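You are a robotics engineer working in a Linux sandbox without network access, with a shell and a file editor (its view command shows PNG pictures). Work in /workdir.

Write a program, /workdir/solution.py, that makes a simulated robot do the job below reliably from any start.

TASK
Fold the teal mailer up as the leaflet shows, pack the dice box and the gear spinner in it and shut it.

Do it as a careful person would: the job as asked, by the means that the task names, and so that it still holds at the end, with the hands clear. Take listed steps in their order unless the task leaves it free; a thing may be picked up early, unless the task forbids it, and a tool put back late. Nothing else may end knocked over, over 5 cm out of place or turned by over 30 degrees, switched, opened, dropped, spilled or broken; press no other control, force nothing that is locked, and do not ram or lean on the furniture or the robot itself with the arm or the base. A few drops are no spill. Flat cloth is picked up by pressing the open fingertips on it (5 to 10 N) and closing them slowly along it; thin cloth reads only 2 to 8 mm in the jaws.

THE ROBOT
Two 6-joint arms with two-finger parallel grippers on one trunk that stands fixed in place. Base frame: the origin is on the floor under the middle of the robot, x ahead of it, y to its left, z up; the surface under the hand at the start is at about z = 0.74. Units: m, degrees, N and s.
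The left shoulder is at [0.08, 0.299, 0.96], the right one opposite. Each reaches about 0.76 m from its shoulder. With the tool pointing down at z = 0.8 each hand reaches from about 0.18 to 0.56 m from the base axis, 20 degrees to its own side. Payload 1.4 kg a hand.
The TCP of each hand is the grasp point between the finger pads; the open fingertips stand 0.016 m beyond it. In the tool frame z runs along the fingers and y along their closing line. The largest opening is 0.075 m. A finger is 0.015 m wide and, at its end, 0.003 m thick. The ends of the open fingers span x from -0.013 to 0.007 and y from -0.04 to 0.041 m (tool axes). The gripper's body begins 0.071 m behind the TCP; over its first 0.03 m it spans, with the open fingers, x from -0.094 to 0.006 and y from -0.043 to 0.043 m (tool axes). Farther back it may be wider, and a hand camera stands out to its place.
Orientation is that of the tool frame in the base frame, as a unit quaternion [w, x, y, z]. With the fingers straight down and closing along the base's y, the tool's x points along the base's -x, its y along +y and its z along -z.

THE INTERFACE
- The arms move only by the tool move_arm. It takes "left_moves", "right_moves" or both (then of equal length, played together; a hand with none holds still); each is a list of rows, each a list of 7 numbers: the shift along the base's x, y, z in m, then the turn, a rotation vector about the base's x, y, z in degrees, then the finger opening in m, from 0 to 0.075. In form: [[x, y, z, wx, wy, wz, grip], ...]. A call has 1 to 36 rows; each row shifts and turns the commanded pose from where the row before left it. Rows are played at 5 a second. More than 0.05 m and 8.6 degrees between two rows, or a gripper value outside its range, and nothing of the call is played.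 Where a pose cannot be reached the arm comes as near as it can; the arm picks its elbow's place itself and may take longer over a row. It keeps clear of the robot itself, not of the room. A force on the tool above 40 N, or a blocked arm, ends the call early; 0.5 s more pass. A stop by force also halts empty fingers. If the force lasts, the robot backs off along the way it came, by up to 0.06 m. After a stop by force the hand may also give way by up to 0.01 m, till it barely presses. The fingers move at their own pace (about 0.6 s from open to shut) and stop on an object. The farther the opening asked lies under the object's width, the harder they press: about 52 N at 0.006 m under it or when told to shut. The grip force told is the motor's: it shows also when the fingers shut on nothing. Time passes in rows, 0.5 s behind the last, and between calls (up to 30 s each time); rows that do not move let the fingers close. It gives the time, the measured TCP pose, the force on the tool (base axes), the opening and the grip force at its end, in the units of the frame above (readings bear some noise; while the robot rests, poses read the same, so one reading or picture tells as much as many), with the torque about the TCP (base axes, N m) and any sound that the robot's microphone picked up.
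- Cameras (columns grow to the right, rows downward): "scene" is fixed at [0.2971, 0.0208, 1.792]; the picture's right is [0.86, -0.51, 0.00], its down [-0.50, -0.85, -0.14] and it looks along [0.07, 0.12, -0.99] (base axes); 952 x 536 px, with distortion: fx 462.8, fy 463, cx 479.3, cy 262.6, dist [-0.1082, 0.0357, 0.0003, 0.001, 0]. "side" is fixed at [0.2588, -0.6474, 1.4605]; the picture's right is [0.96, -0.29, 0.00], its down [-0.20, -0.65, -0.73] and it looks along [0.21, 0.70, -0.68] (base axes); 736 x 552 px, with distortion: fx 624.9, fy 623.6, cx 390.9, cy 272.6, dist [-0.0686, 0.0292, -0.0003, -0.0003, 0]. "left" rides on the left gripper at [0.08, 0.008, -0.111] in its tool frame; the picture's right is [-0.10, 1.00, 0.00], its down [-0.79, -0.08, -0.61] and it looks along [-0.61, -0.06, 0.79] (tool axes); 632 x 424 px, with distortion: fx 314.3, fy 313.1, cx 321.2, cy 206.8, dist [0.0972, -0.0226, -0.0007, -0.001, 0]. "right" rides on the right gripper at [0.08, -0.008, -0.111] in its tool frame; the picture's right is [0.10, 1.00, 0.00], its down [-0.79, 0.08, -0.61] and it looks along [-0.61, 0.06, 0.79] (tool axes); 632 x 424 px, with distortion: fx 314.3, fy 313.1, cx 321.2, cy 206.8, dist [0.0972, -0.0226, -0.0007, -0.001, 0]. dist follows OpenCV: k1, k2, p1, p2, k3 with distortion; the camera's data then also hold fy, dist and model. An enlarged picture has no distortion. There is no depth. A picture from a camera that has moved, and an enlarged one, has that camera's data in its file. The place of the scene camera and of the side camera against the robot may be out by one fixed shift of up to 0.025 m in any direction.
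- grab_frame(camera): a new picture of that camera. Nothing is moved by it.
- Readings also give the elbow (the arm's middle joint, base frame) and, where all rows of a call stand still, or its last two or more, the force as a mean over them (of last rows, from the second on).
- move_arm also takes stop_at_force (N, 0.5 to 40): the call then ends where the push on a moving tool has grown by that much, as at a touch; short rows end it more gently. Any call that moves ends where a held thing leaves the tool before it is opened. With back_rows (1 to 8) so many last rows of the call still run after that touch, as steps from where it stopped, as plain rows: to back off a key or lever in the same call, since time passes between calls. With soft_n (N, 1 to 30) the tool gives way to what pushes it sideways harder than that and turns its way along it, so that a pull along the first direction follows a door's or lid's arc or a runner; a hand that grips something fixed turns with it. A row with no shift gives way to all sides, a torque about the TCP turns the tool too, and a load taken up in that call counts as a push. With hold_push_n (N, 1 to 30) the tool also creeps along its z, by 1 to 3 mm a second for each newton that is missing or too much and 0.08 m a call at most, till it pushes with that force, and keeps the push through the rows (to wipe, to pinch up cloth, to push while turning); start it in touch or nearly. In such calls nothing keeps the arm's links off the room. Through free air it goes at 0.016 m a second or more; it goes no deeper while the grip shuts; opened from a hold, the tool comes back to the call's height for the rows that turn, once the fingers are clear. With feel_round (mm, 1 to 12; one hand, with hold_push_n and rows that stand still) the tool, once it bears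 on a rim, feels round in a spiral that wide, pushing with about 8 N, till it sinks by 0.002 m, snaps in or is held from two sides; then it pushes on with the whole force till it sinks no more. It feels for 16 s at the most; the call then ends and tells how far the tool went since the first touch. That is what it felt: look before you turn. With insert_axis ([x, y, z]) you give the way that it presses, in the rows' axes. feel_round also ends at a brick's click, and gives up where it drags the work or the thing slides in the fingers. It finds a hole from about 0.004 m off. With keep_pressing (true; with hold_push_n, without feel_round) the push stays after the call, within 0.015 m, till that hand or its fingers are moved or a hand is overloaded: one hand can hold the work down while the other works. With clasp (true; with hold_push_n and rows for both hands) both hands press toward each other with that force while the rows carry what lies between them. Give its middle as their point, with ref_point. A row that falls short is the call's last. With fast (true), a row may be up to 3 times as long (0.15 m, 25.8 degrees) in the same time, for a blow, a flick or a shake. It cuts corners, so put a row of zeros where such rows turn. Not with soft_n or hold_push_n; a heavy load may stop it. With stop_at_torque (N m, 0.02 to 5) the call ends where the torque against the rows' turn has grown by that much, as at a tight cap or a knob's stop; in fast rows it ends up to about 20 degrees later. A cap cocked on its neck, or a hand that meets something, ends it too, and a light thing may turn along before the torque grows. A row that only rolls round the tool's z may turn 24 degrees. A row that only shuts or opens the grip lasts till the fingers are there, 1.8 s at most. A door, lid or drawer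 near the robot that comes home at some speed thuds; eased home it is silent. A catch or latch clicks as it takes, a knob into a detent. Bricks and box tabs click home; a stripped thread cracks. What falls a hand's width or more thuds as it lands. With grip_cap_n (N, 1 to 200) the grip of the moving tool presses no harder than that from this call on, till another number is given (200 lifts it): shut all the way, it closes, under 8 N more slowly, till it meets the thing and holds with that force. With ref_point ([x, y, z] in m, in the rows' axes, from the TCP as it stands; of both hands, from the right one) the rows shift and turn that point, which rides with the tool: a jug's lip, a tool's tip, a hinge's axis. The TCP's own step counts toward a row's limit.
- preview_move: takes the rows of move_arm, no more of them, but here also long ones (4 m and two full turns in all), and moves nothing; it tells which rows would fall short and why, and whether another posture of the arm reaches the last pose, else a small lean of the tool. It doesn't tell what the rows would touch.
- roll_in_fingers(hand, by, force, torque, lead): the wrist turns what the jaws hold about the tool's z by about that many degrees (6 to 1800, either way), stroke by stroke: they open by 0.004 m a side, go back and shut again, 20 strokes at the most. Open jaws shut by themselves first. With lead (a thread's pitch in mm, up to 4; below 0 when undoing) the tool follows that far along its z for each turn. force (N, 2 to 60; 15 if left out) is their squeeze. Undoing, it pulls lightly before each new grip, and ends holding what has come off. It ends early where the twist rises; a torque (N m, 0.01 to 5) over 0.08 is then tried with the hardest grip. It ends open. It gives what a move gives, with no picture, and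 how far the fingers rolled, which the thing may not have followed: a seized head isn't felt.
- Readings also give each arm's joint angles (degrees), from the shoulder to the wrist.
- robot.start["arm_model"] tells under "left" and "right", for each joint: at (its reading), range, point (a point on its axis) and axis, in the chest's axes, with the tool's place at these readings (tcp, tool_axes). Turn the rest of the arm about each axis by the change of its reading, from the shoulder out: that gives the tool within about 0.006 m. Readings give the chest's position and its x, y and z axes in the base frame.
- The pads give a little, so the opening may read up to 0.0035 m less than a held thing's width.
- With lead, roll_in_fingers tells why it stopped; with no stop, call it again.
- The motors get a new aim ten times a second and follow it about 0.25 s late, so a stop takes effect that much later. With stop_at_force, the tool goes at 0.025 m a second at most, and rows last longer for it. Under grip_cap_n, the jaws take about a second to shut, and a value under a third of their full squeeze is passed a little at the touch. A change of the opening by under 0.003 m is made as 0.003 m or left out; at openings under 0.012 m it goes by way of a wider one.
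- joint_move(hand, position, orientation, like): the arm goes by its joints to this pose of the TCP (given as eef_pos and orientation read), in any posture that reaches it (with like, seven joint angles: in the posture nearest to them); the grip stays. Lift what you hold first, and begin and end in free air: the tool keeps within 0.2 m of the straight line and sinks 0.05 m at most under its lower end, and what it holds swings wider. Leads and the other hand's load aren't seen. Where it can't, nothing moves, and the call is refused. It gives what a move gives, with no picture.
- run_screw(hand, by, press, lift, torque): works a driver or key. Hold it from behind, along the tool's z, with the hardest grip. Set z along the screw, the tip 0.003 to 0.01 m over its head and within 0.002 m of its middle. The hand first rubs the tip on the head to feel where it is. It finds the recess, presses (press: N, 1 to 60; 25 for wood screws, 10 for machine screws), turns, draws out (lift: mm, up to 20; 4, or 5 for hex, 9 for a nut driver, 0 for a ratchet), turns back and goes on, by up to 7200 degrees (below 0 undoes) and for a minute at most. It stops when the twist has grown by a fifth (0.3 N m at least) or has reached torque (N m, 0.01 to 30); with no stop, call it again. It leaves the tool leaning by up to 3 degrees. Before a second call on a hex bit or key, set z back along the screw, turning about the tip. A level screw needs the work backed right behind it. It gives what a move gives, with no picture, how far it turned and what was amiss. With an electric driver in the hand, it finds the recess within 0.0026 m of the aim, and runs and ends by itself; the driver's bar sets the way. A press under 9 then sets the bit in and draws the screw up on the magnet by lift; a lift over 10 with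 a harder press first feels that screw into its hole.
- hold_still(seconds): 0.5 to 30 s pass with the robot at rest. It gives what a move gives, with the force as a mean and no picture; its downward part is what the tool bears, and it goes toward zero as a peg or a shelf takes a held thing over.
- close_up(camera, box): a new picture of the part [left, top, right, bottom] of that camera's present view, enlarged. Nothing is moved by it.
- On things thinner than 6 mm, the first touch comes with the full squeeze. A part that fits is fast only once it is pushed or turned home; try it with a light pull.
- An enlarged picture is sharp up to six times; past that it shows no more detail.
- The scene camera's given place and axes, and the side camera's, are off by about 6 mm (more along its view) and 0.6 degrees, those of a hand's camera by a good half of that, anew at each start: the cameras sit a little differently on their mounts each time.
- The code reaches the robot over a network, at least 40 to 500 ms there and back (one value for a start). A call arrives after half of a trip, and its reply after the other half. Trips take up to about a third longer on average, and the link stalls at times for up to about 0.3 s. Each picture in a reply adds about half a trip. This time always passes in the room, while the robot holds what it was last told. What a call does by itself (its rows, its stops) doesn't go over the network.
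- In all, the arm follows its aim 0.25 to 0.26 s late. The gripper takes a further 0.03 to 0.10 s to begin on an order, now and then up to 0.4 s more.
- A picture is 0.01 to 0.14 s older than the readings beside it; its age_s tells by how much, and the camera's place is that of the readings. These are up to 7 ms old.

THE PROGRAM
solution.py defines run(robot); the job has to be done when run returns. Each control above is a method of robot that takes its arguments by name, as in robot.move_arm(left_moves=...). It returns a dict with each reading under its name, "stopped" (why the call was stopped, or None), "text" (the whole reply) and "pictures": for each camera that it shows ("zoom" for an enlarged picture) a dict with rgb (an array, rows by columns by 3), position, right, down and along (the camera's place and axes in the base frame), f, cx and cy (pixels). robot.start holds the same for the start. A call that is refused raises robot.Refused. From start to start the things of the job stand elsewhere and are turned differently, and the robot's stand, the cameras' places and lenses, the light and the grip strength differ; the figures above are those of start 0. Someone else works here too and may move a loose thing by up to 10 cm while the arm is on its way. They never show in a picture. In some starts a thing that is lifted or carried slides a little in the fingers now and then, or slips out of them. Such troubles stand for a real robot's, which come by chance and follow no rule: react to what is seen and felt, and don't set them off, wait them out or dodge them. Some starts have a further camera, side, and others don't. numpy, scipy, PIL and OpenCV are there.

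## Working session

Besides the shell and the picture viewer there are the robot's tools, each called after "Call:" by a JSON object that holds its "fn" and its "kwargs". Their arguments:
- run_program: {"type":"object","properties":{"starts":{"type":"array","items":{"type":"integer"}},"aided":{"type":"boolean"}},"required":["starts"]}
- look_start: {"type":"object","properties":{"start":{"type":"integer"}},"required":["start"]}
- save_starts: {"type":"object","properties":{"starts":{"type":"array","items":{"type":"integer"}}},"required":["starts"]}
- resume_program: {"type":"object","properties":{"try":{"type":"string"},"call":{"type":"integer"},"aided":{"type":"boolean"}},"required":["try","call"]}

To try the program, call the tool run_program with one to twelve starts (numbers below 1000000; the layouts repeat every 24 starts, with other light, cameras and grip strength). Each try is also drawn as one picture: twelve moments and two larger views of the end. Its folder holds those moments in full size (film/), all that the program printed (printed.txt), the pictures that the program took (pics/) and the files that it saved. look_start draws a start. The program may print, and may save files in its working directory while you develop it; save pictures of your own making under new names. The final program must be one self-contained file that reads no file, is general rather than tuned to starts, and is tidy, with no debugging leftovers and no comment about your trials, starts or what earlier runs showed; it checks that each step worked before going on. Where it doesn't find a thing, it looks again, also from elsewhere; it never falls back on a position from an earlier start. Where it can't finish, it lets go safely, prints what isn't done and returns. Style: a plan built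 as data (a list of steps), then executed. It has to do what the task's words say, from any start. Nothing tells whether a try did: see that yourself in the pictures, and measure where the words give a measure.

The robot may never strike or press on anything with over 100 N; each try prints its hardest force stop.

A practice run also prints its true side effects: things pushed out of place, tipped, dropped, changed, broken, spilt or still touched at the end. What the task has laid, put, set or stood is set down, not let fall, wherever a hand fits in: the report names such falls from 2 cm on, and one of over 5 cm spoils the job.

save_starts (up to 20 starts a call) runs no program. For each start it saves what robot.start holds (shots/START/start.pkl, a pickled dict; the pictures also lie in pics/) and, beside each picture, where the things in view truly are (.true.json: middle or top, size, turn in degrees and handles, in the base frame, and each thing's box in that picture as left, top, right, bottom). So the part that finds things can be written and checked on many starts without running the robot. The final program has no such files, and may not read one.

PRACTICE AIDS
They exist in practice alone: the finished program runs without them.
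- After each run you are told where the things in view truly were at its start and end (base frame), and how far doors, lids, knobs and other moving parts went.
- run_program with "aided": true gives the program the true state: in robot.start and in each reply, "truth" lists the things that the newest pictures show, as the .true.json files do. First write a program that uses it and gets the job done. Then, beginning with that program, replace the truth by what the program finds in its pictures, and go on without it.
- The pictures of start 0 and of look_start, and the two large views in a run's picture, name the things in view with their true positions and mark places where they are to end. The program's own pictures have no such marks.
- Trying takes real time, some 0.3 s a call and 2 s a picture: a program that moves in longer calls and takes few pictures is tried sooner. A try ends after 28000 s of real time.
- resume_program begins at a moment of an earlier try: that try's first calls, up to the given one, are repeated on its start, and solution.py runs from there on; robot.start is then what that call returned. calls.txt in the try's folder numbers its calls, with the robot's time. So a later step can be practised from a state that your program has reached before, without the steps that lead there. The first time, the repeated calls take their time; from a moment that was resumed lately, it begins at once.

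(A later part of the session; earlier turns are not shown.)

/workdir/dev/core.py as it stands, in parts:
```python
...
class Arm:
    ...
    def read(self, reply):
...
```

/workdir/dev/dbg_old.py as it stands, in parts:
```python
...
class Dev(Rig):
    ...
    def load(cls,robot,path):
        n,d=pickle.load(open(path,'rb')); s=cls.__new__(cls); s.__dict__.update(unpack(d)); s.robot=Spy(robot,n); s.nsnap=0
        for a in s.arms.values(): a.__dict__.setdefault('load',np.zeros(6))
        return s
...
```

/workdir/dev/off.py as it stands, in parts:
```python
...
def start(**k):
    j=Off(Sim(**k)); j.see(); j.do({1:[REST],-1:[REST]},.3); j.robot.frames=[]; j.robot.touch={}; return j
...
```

```bash
cd /workdir && cat dev/off.py; cat mont.py; python3 -c "
import json
t=json.load(open('shots/22/pics/000_scene.true.json'));
print(type(t));
for x in (t if isinstance(t,list) else t['things']): 
    if 'now' not in x: print(x)
"; ls shots/22 shots/22/pics
```

```text
# offline harness: exec this, then use start()/ck()
__name__='offline'
import sys,time
for f in('core','model','sim','job','steps'): exec(compile(open(f'/workdir/dev/{f}.py').read(),f,'exec'))
np.set_printoptions(precision=3,suppress=True,linewidth=200)
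Arm.ERROR_MEAN=Arm.ERROR_MEAN*0
def short(n): return ''.join(w[0] for w in n.split()) if ' ' in n else n
def show(a): return ' '.join(f'{short(k)}={v:.0f}' for k,v in a.items() if abs(v)>1.5)
class Off(Job):
    err=np.zeros(3); quiet=False; marks=None
    def see(s,*a,**k):
        T=s.robot.pose; yaw=np.degrees(np.arctan2(T[1,0],T[0,0])); e=s.err*np.random.randn(3)
        s.pose=frame(turn([0,0,yaw+e[2]]),[*(T[:2,3]+e[:2]*MM),TABLE]); s.angles=s.robot.angles
    def note(s,tag):
        r=s.robot; D=inverse(s.pose)@r.pose; s.marks=(s.marks or {})|{tag:len(r.frames)}
        if not s.quiet: print(f'[{len(r.frames)}] {tag}: {show(r.angles)} | d{(D[:3,3]/MM).round(0)} {turn_of(D[:3,:3]).round(0)} R{s.where(1).round(0)} L{s.where(-1).round(0)}\n      ',r.contacts().replace('right ','r').replace('left ','l'))
    def trace(s,p,goal,angle):
        v=s.where(p.side,p.point)-p.hinge
        if not s.quiet: print(f'{goal:.0f}>{angle:.0f} f{p.force:.1f} r{np.linalg.norm(np.cross(v,p.axis)):.0f}',end='; ')
    def rows(s,arm,poses,grips,loads):
        r=Job.rows(s,arm,poses,grips,loads); m=np.degrees(np.minimum(arm.goal-arm.limits[:,0],arm.limits[:,1]-arm.goal))
        if m.min()<6 and not s.quiet: print('   near limit',arm.side,np.degrees(arm.goal).round(0))
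        return r
def _rows_to(s,arm,q,grip):
    r=Job.rows_to(s,arm,q,grip); P=apply(arm.aim,np.array([[85,0,-118],[0,0,16],[-94,43,-80],[-94,-43,-80],[0,60,-70],[0,-60,-70]])*MM)
    c=(np.linalg.norm(np.maximum(P[:,[0,2]]-[.165,.86],0),axis=1)-[.027,0,0,0,0,0]).min(); s.body=min(getattr(s,'body',9),c); return r
Off.rows_to=_rows_to
_note=Off.note
def _n(s,tag):
    if getattr(s,'body',9)<.025 and not s.quiet: print('   BODY margin',round(s.body*1000))
    s.body=9; _note(s,tag)
Off.note=_n
def place(x,y,yaw): return frame(turn([0,0,yaw]),[x,y,TABLE])
def start(**k):
    j=Off(Sim(**k)); j.see(); j.do({1:[REST],-1:[REST]},.3); j.robot.frames=[]; j.robot.touch={}; return j
def film(j,a=0,b=None,**k):
    g=lambda x:(j.marks or {}).get(x,0) if isinstance(x,str) else x
    j.robot.strip('/workdir/tmp/a.png',max(0,g(a)-1),g(b),**k)
class Dry(Job):
    "kinematics only: margins of the aims to joint limits and body"
    def __init__(s,pose,angles={}):
        st=pickle.load(open('/workdir/shots/22/start.pkl','rb')); s.arms={h:Arm(st,h) for h in SIDES}; s.pose=place(*pose); s.angles={c:angles.get(c,0) for c in CREASES}; s.m={}; s.tag='0'
        for h,sg in(('left',1),('right',-1)): a=s.arms[h]; a.aim=frame(np.diag([-1.,1,-1]),[.3,sg*.33,.95]); a.q=a.goal=a.solve(a.aim,a.q0,200)[0]
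        P=s.pose; s.pose=place(.42,0,-90); s.do({1:[REST],-1:[REST]}); s.m={}; s.pose=P
    def rows_to(s,arm,q,grip):
        r=_rows_to(s,arm,q,grip); m=np.degrees(np.minimum(q-arm.limits[:,0],arm.limits[:,1]-q)); k=arm.side[0]
        for key,v in[(k+str(j+1),m[j]) for j in range(6)]+[('body',s.body*1000)]:
            if v<s.m.get(key,(999,))[0]: s.m[key]=(v,s.tag)
        s.body=9; return r
    def play(s,rows,**k):
        for h in rows: a=s.arms[h]; a.q=a.goal.copy(); a.width=max(a.grip,.003) if a.grip!=.045 else .064; a.reading=a.chain(a.q)[0]
        return True
    def call(s,*a,**k): pass
    def see(s,*a,**k): pass
    def settle(s,*a,**k): pass
    def trace(s,*a): pass
    def note(s,tag): s.tag=tag
def dry(f,pose,angles={},lim=15):
    j=Dry(pose,angles)
    try: f(j); e=''
    except OutOfReach as x: e=f'OUT after {j.tag}: {x}'
    print(pose,' '.join(f'{k}:{v:.0f}>{t}' for k,(v,t) in j.m.items() if v<(30 if k in('body','apart') else lim)),e)
_G={}
def apart(qL,wL,qR,wR):
    "least distance (mm) between the two arms' hulls"
    if not _G:
        s=Sim(); _G.update(s=s,L=[s.m.geom(n).id for n in s.meshes if n[:2]=='L.'],R=[s.m.geom(n).id for n in s.meshes if n[:2]=='R.'])
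    s=_G['s']; d=s.d
    for h,q,w in(('left',qL,wL),('right',qR,wR)): d.qpos[s.qa[h]]=q; d.qpos[s.fa[h]]=w/2
    mujoco.mj_kinematics(s.m,d); best=(99,'')
    for a in _G['L']:
        for b in _G['R']:
            if np.linalg.norm(d.geom_xpos[a]-d.geom_xpos[b])-s.m.geom_rbound[a]-s.m.geom_rbound[b]<best[0]/1000:
                x=mujoco.mj_geomDistance(s.m,d,a,b,.099,None)*1000
                if x<best[0] and x!=0: best=(x,s.m.geom(a).name+'~'+s.m.geom(b).name)
    return best
def _track(cls):
    old_rows,old_play=cls.rows_to,cls.play
    def rows_to(s,arm,q,grip):
        r=old_rows(s,arm,q,grip); s.__dict__.setdefault('tr',{}).setdefault(arm.side,[]).extend([(q.copy(),grip)]*len(r)); return r
    def play(s,rows,**k):
        tr=s.__dict__.pop('tr',{}); last=s.__dict__.setdefault('lastq',{h:(a.q,a.grip) for h,a in s.arms.items()})
        for i in range(max(len(v) for v in tr.values())):
            for h,v in tr.items(): last[h]=v[min(i,len(v)-1)]
            x=apart(*last['left'],*last['right'])
            if cls is Dry:
                if x[0]<s.m.get('apart',(999,))[0]: s.m['apart']=(x[0],s.tag+'/'+x[1])
            else: s.near=min(getattr(s,'near',(99,'')),x)
        return old_play(s,rows,**k)
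    cls.rows_to,cls.play=rows_to,play
_track(Dry); _track(Off)
_note2=Off.note
def _n2(s,tag):
    if getattr(s,'near',(99,))[0]<25 and not s.quiet: print(f'   APART {s.near[0]:.0f} {s.near[1]}')
    s.near=(99,''); _note2(s,tag)
Off.note=_n2
BOX={'front':89,'back':89,'lid':-10,**{f'{h} {k}':90 for h in SIDES for k in('front ear','back ear','outer','top','inner')}}
def box(pose=(.42,0,-90),angles={},**k):
    "assembled box with captured walls"
    global show
    r=Sim(pose=pose,angles={**BOX,**angles},latched=SIDES,**k)
    for n in('front','back'): jn=r.m.joint(n); r.m.qpos_spring[jn.qposadr[0]]=np.radians(89); jn.stiffness[0]=8; r.m.dof_damping[jn.dofadr[0]]=.05; r.locked.add(n)
    show=lambda a:' '.join(f'{short(k)}={v:.0f}' for k,v in a.items() if k in('lid','tuck') or 'wing' in k)
    def contacts(least=.3):
        t=' '.join(f'{k}:{v:.1f}' for k,v in sorted(r.touch.items()) if v>least and 'ear~' not in k and not('.' in k and v>20 and('inner' in k or 'outer' in k))); r.touch={}; return t
    r.contacts=contacts
    j=Off(r); j.see(); j.do({1:[REST],-1:[REST]},.3); r.frames=[]; r.touch={}; return j
import sys,glob,cv2,numpy as np
d=sorted(glob.glob('runs/*'))[-1] if len(sys.argv)<2 or sys.argv[1]=='-' else glob.glob('runs/'+sys.argv[1]+'*')[0]
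fs=sorted(glob.glob(d+'/s[0-9]*.png'))
if len(sys.argv)>2: fs=[f for f in fs if int(f.split('/s')[-1][:-4]) in eval(sys.argv[2])]
if not fs: print(d); sys.exit()
n=len(fs); cols=1 if n==1 else 2 if n<=4 else 3 if n<=9 else 4; w={1:800,2:640,3:500,4:400}[cols]; h=w*3//4
ims=[]
for f in fs:
    im=cv2.imread(f); H,W=im.shape[:2]
    if W>H*4/3: x=int((W-H*4/3)/2); im=im[:,x:W-x]
    im=cv2.resize(im,(w,h),interpolation=cv2.INTER_AREA); im=(255*(im/255.)**0.8).astype('u1'); cv2.putText(im,f.split('/')[-1][:-4],(5,20),0,0.7,(0,0,255),2); ims.append(im)
while len(ims)%cols: ims.append(ims[0]*0)
cv2.imwrite('tmp/a.png',np.vstack([np.hstack(ims[i:i+cols]) for i in range(0,len(ims),cols)])); print(d)
<class 'dict'>
{'name': 'teal mailer', 'centre': [0.38, 0.037, 0.741], 'size': [0.166, 0.103, 0.003], 'yaw': -85.0, 'tilt': 0, 'foot_top_z': [0.74, 0.743], 'box': [483, 256, 597, 353]}
{'name': 'dice box', 'centre': [0.351, -0.26, 0.749], 'size': [0.084, 0.046, 0.018], 'yaw': 95.0, 'tilt': 0, 'foot_top_z': [0.74, 0.758], 'box': [652, 389, 711, 438]}
{'name': 'teal mailer inside', 'top': [0.384, 0.037, 0.743], 'size': [0.122, 0.076], 'yaw': -85.0}
{'name': 'gear spinner', 'centre': [0.537, 0.261, 0.748], 'size': [0.052, 0.052, 0.016], 'yaw': 26.0, 'tilt': 0, 'foot_top_z': [0.74, 0.756], 'box': [465, 145, 494, 176]}
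shots/22:
pics
start.pkl

shots/22/pics:
000_left.json
000_left.png
000_left.true.json
000_right.json
000_right.png
000_right.true.json
000_scene.json
000_scene.png
000_scene.true.json
000_side.json
000_side.png
000_side.true.json
```

```bash
cd /workdir && ls runs | tail -12 | tr '\n' ' '; ls runs/049*/pics | head -30 | tr '\n' ' '; for f in $(ls runs/049*/pics/*zoom*.json | head -1) $(ls runs/049*/pics/*side*.json | head -1); do echo; cat $f | tr -d ' \n' | cut -c1-600; done; python3 - <<'E'
import pickle,numpy as np,glob
from PIL import Image
print([Image.open(f).size for f in glob.glob('/workdir/runs/04[79]*/pics/*zoom*.png')][:12])
np.set_printoptions(precision=2,suppress=True,linewidth=200)
for i in range(0,40,2):
    s=pickle.load(open(f'/workdir/shots/{i}/start.pkl','rb')); p=s['pictures']
    print(i,np.array(p['scene']['position']),np.array(p['scene']['along']),p['scene']['rgb'].shape[:2],round(p['scene']['f']),p['left']['rgb'].shape[:2],round(p['left']['f']),np.array(p['side']['position']) if 'side' in p else None,np.array(s['left_eef_pos']),np.array(s['right_eef_pos']))
E
```

```text
038_start22 039_start22 040_start22 041_start22 042_start22 043_start22 044_start22 045_start22 046_start22 047_start22 048_start22 049_start22 472_zoom.json 472_zoom.png 475_zoom.json 475_zoom.png 484_left.json 484_left.png 485_right.json 485_right.png 486_side.json 486_side.png 487_scene.json 487_scene.png 488_zoom.json 488_zoom.png 489_zoom.json 489_zoom.png 
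{"position":[0.6359,0.6626,1.5819],"right":[-0.9555,0.295,0.0],"down":[0.2239,0.7252,-0.6511],"along":[-0.1921,-0.6222,-0.759],"f":2528.5,"cx":330.4,"cy":365.4,"age_s":0.022}

{"position":[0.6359,0.6626,1.5819],"right":[-0.9555,0.295,0.0],"down":[0.2239,0.7252,-0.6511],"along":[-0.1921,-0.6222,-0.759],"f":720.2,"cx":390.9,"cy":272.6,"fy":718.7,"dist":[-0.0686,0.0292,-0.0003,-0.0003,0],"model":"radial","age_s":0.053}
[(736, 550), (736, 550), (736, 550), (736, 550), (736, 550), (952, 537), (736, 550), (736, 550)]
0 [0.3  0.02 1.79] [ 0.07  0.12 -0.99] (536, 952) 463 (424, 632) 314 [ 0.26 -0.65  1.46] [0.38 0.28 0.95] [ 0.27 -0.06  0.99]
2 [ 0.06 -0.11  1.71] [ 0.34  0.12 -0.93] (536, 952) 632 (424, 632) 314 [0.75 0.31 1.57] [0.32 0.12 0.95] [ 0.33 -0.21  0.99]
4 [ 0.28 -0.38  1.75] [ 0.1   0.3  -0.95] (536, 952) 667 (424, 632) 314 [0.01 0.82 1.64] [0.26 0.09 1.  ] [ 0.24 -0.49  1.01]
6 [ 0.59 -0.02  1.78] [-0.15  0.04 -0.99] (536, 952) 554 (424, 632) 314 [ 0.32 -0.68  1.43] [0.29 0.16 0.98] [ 0.25 -0.1   1.02]
8 [ 0.27 -0.02  1.74] [ 0.13  0.15 -0.98] (536, 952) 605 (424, 632) 314 [0.82 0.43 1.54] [0.31 0.25 0.95] [ 0.27 -0.05  1.  ]
10 [0.36 0.07 1.87] [ 0.12  0.03 -0.99] (536, 952) 517 (424, 632) 314 [0.36 0.64 1.68] [0.28 0.57 0.95] [ 0.29 -0.42  0.95]
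12 [0.14 0.03 1.8 ] [ 0.38 -0.06 -0.92] (536, 952) 637 (424, 632) 314 [ 0.34 -0.77  1.56] [0.28 0.44 0.95] [ 0.3  -0.56  0.95]
14 [ 0.34 -0.08  1.86] [ 0.12  0.17 -0.98] (536, 952) 522 (424, 632) 314 [ 0.34 -0.89  1.82] [0.29 0.57 0.95] [ 0.29 -0.43  1.  ]
16 [ 0.16 -0.04  1.74] [ 0.25 -0.   -0.97] (536, 952) 579 (424, 632) 314 [-0.05  1.1   2.  ] [0.32 0.23 0.95] [ 0.3  -0.4   0.95]
18 [ 0.31 -0.35  1.79] [ 0.11  0.3  -0.95] (536, 952) 629 (424, 632) 314 [0.83 0.34 1.62] [0.31 0.12 0.95] [ 0.3  -0.55  0.95]
20 [0.26 0.11 1.82] [ 0.04  0.02 -1.  ] (536, 952) 435 (424, 632) 314 [0.   0.77 1.35] [0.33 0.52 0.95] [ 0.35 -0.19  0.95]
22 [0.22 0.04 1.82] [ 0.15  0.09 -0.98] (536, 952) 628 (424, 632) 314 [0.64 0.66 1.58] [0.25 0.47 0.98] [ 0.36 -0.17  0.95]
24 [ 0.05 -0.19  2.08] [ 0.24  0.23 -0.94] (536, 952) 667 (424, 632) 314 [0.17 0.72 1.42] [0.28 0.27 1.  ] [ 0.27 -0.02  0.98]
26 [ 0.04 -0.17  2.07] [ 0.27  0.12 -0.95] (536, 952) 667 (424, 632) 314 [0.76 0.38 1.53] [0.33 0.07 0.95] [ 0.3  -0.14  1.  ]
28 [ 0.28 -0.23  1.73] [ 0.11  0.22 -0.97] (536, 952) 667 (424, 632) 314 [0.01 0.58 1.33] [0.26 0.08 1.  ] [ 0.33 -0.22  0.95]
30 [0.04 0.07 1.8 ] [ 0.39  0.01 -0.92] (536, 952) 667 (424, 632) 314 [ 0.18 -1.01  1.53] [0.31 0.55 0.95] [ 0.26 -0.08  1.01]
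32 [ 0.14 -0.14  1.69] [ 0.27  0.3  -0.92] (536, 952) 656 (424, 632) 314 [ 0.04 -0.92  1.5 ] [0.28 0.17 1.02] [ 0.32 -0.08  0.95]
34 [0.34 0.02 1.86] [ 0.14 -0.03 -0.99] (536, 952) 570 (424, 632) 314 [0.26 0.73 1.58] [0.28 0.57 0.95] [ 0.29 -0.42  0.95]
36 [ 0.27 -0.04  1.82] [ 0.15  0.07 -0.99] (536, 952) 459 (424, 632) 314 [ 0.29 -0.7   1.48] [0.28 0.44 0.98] [ 0.3  -0.15  1.  ]
38 [ 0.3  -0.26  1.81] [ 0.25  0.27 -0.93] (536, 952) 588 (424, 632) 314 [0.15 0.55 1.68] [0.29 0.57 0.95] [ 0.29 -0.43  1.01]
```

```bash
cd /workdir && cat tmp/lay.py; python3 tmp/lay.py; ls -la tmp/*.png | tail -12
```

```text
import pickle
exec(open('dev/core.py').read())
ims=[]
for k in range(24):
    st=pickle.load(open(f'shots/{k}/start.pkl','rb')); v=View(st['pictures']['scene'])
    X,Y=np.meshgrid(np.linspace(.9,.1,240),np.linspace(.55,-.55,330),indexing='ij'); uv=v.project(np.dstack([X,Y,0*X+.74]))
    im=np.nan_to_num(v.sample(uv,v.rgb.astype('f4'))).astype('u1')[...,::-1].copy()
    for x,c in((.3,(0,0,255)),(.35,(0,160,255)),(.65,(255,0,0))):
        r=int((.9-x)*300); im[r,::3]=c
    cv2.putText(im,str(k),(3,18),0,.6,(0,0,255),2); ims.append(im)
cv2.imwrite('tmp/a.png',np.vstack([np.hstack(ims[i:i+6]) for i in range(0,24,6)]))
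-rw-r--r-- 1 agent agent 2749513 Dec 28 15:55 tmp/a.png
-rw-r--r-- 1 agent agent 2280364 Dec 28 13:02 tmp/b.png
-rw-r--r-- 1 agent agent 4500973 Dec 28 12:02 tmp/m_scene_0.png
-rw-r--r-- 1 agent agent 4284806 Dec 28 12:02 tmp/m_scene_1.png
-rw-r--r-- 1 agent agent 4400104 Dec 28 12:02 tmp/m_scene_2.png
-rw-r--r-- 1 agent agent 4263016 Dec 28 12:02 tmp/m_scene_3.png
-rw-r--r-- 1 agent agent 2771239 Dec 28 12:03 tmp/rect.png
```

View /workdir/tmp/a.png

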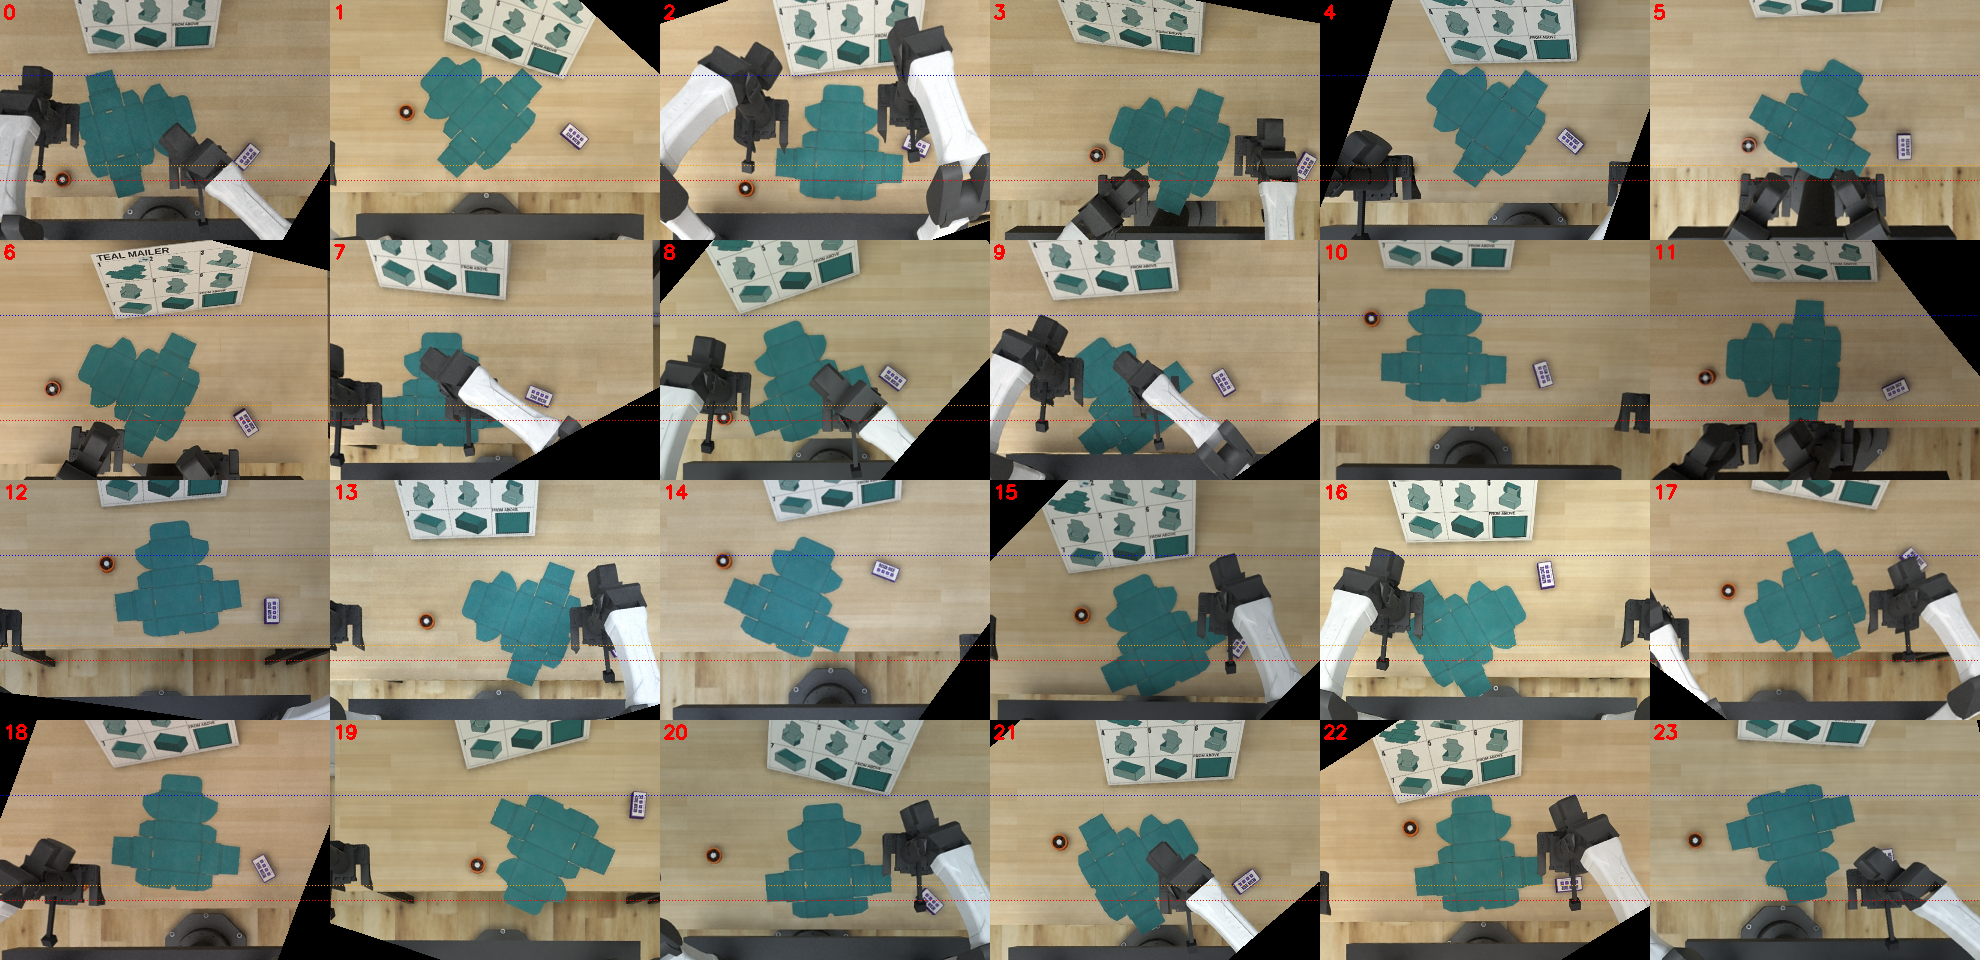

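```bash
cd /workdir && cat > tmp/ds.py <<'E'
# gather 'see' groups from dev runs
import glob,pickle,os,json,re
__name__='offline'
for f in('core','model','job','steps','dbg'): exec(compile(open(f'/workdir/dev/{f}.py').read(),f,'exec'))
def groups(run):
    d=glob.glob(f'/workdir/runs/{run}*')[0]; calls=[l for l in open(d+'/calls.txt') if 'grab_frame' in l or 'close_up' in l]
    return d,calls
E
python3 -c "
exec(open('tmp/ds.py').read())
d,c=groups('047'); print(len(c),c[-8:]); print(sorted(os.listdir(d+'/pics'))[::2]); print(sorted(int(x[:-4]) for x in os.listdir(d+'/ck'))[::10])
d,c=groups('037'); print(sorted(os.listdir(d+'/pics'))[::2])"
```

```text
136 ['391 623.0 s grab_frame\n', '392 623.1 s grab_frame\n', '393 623.3 s grab_frame\n', '394 623.4 s grab_frame\n', '401 635.9 s close_up\n', '405 639.6 s close_up\n', '408 642.2 s close_up\n', '410 643.6 s close_up\n']
['410_left.json', '411_right.json', '412_side.json', '413_scene.json', '427_left.json', '428_right.json', '429_side.json', '430_scene.json', '443_left.json', '444_right.json', '445_side.json', '446_scene.json', '453_left.json', '454_right.json', '455_side.json', '456_scene.json', '463_zoom.json', '467_zoom.json', '470_zoom.json', '472_zoom.json']
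[350, 360, 370, 380, 390, 400, 410]
['173_scene.json', '174_left.json', '175_right.json', '176_side.json', '177_scene.json', '182_left.json', '183_right.json', '184_side.json', '185_scene.json', '214_left.json', '215_right.json', '216_side.json', '217_scene.json', '246_left.json', '247_right.json', '248_side.json', '249_scene.json', '255_left.json', '256_right.json', '257_side.json', '258_scene.json', '264_left.json', '265_right.json', '266_side.json', '267_scene.json', '277_zoom.json', '286_zoom.json', '291_zoom.json', '295_zoom.json', '296_left.json', '297_right.json', '298_side.json', '299_scene.json']
```

```bash
cd /workdir && python3 - <<'E'
import cv2,numpy as np
fs=['037_start22/pics/246_left','037_start22/pics/247_right','047_start22/pics/453_left','047_start22/pics/454_right']
im=[cv2.imread(f'runs/{f}.png') for f in fs]
cv2.imwrite('tmp/a.png',np.vstack([np.hstack(im[:2]),np.hstack(im[2:])]))
E
```

```text
(no output)
```

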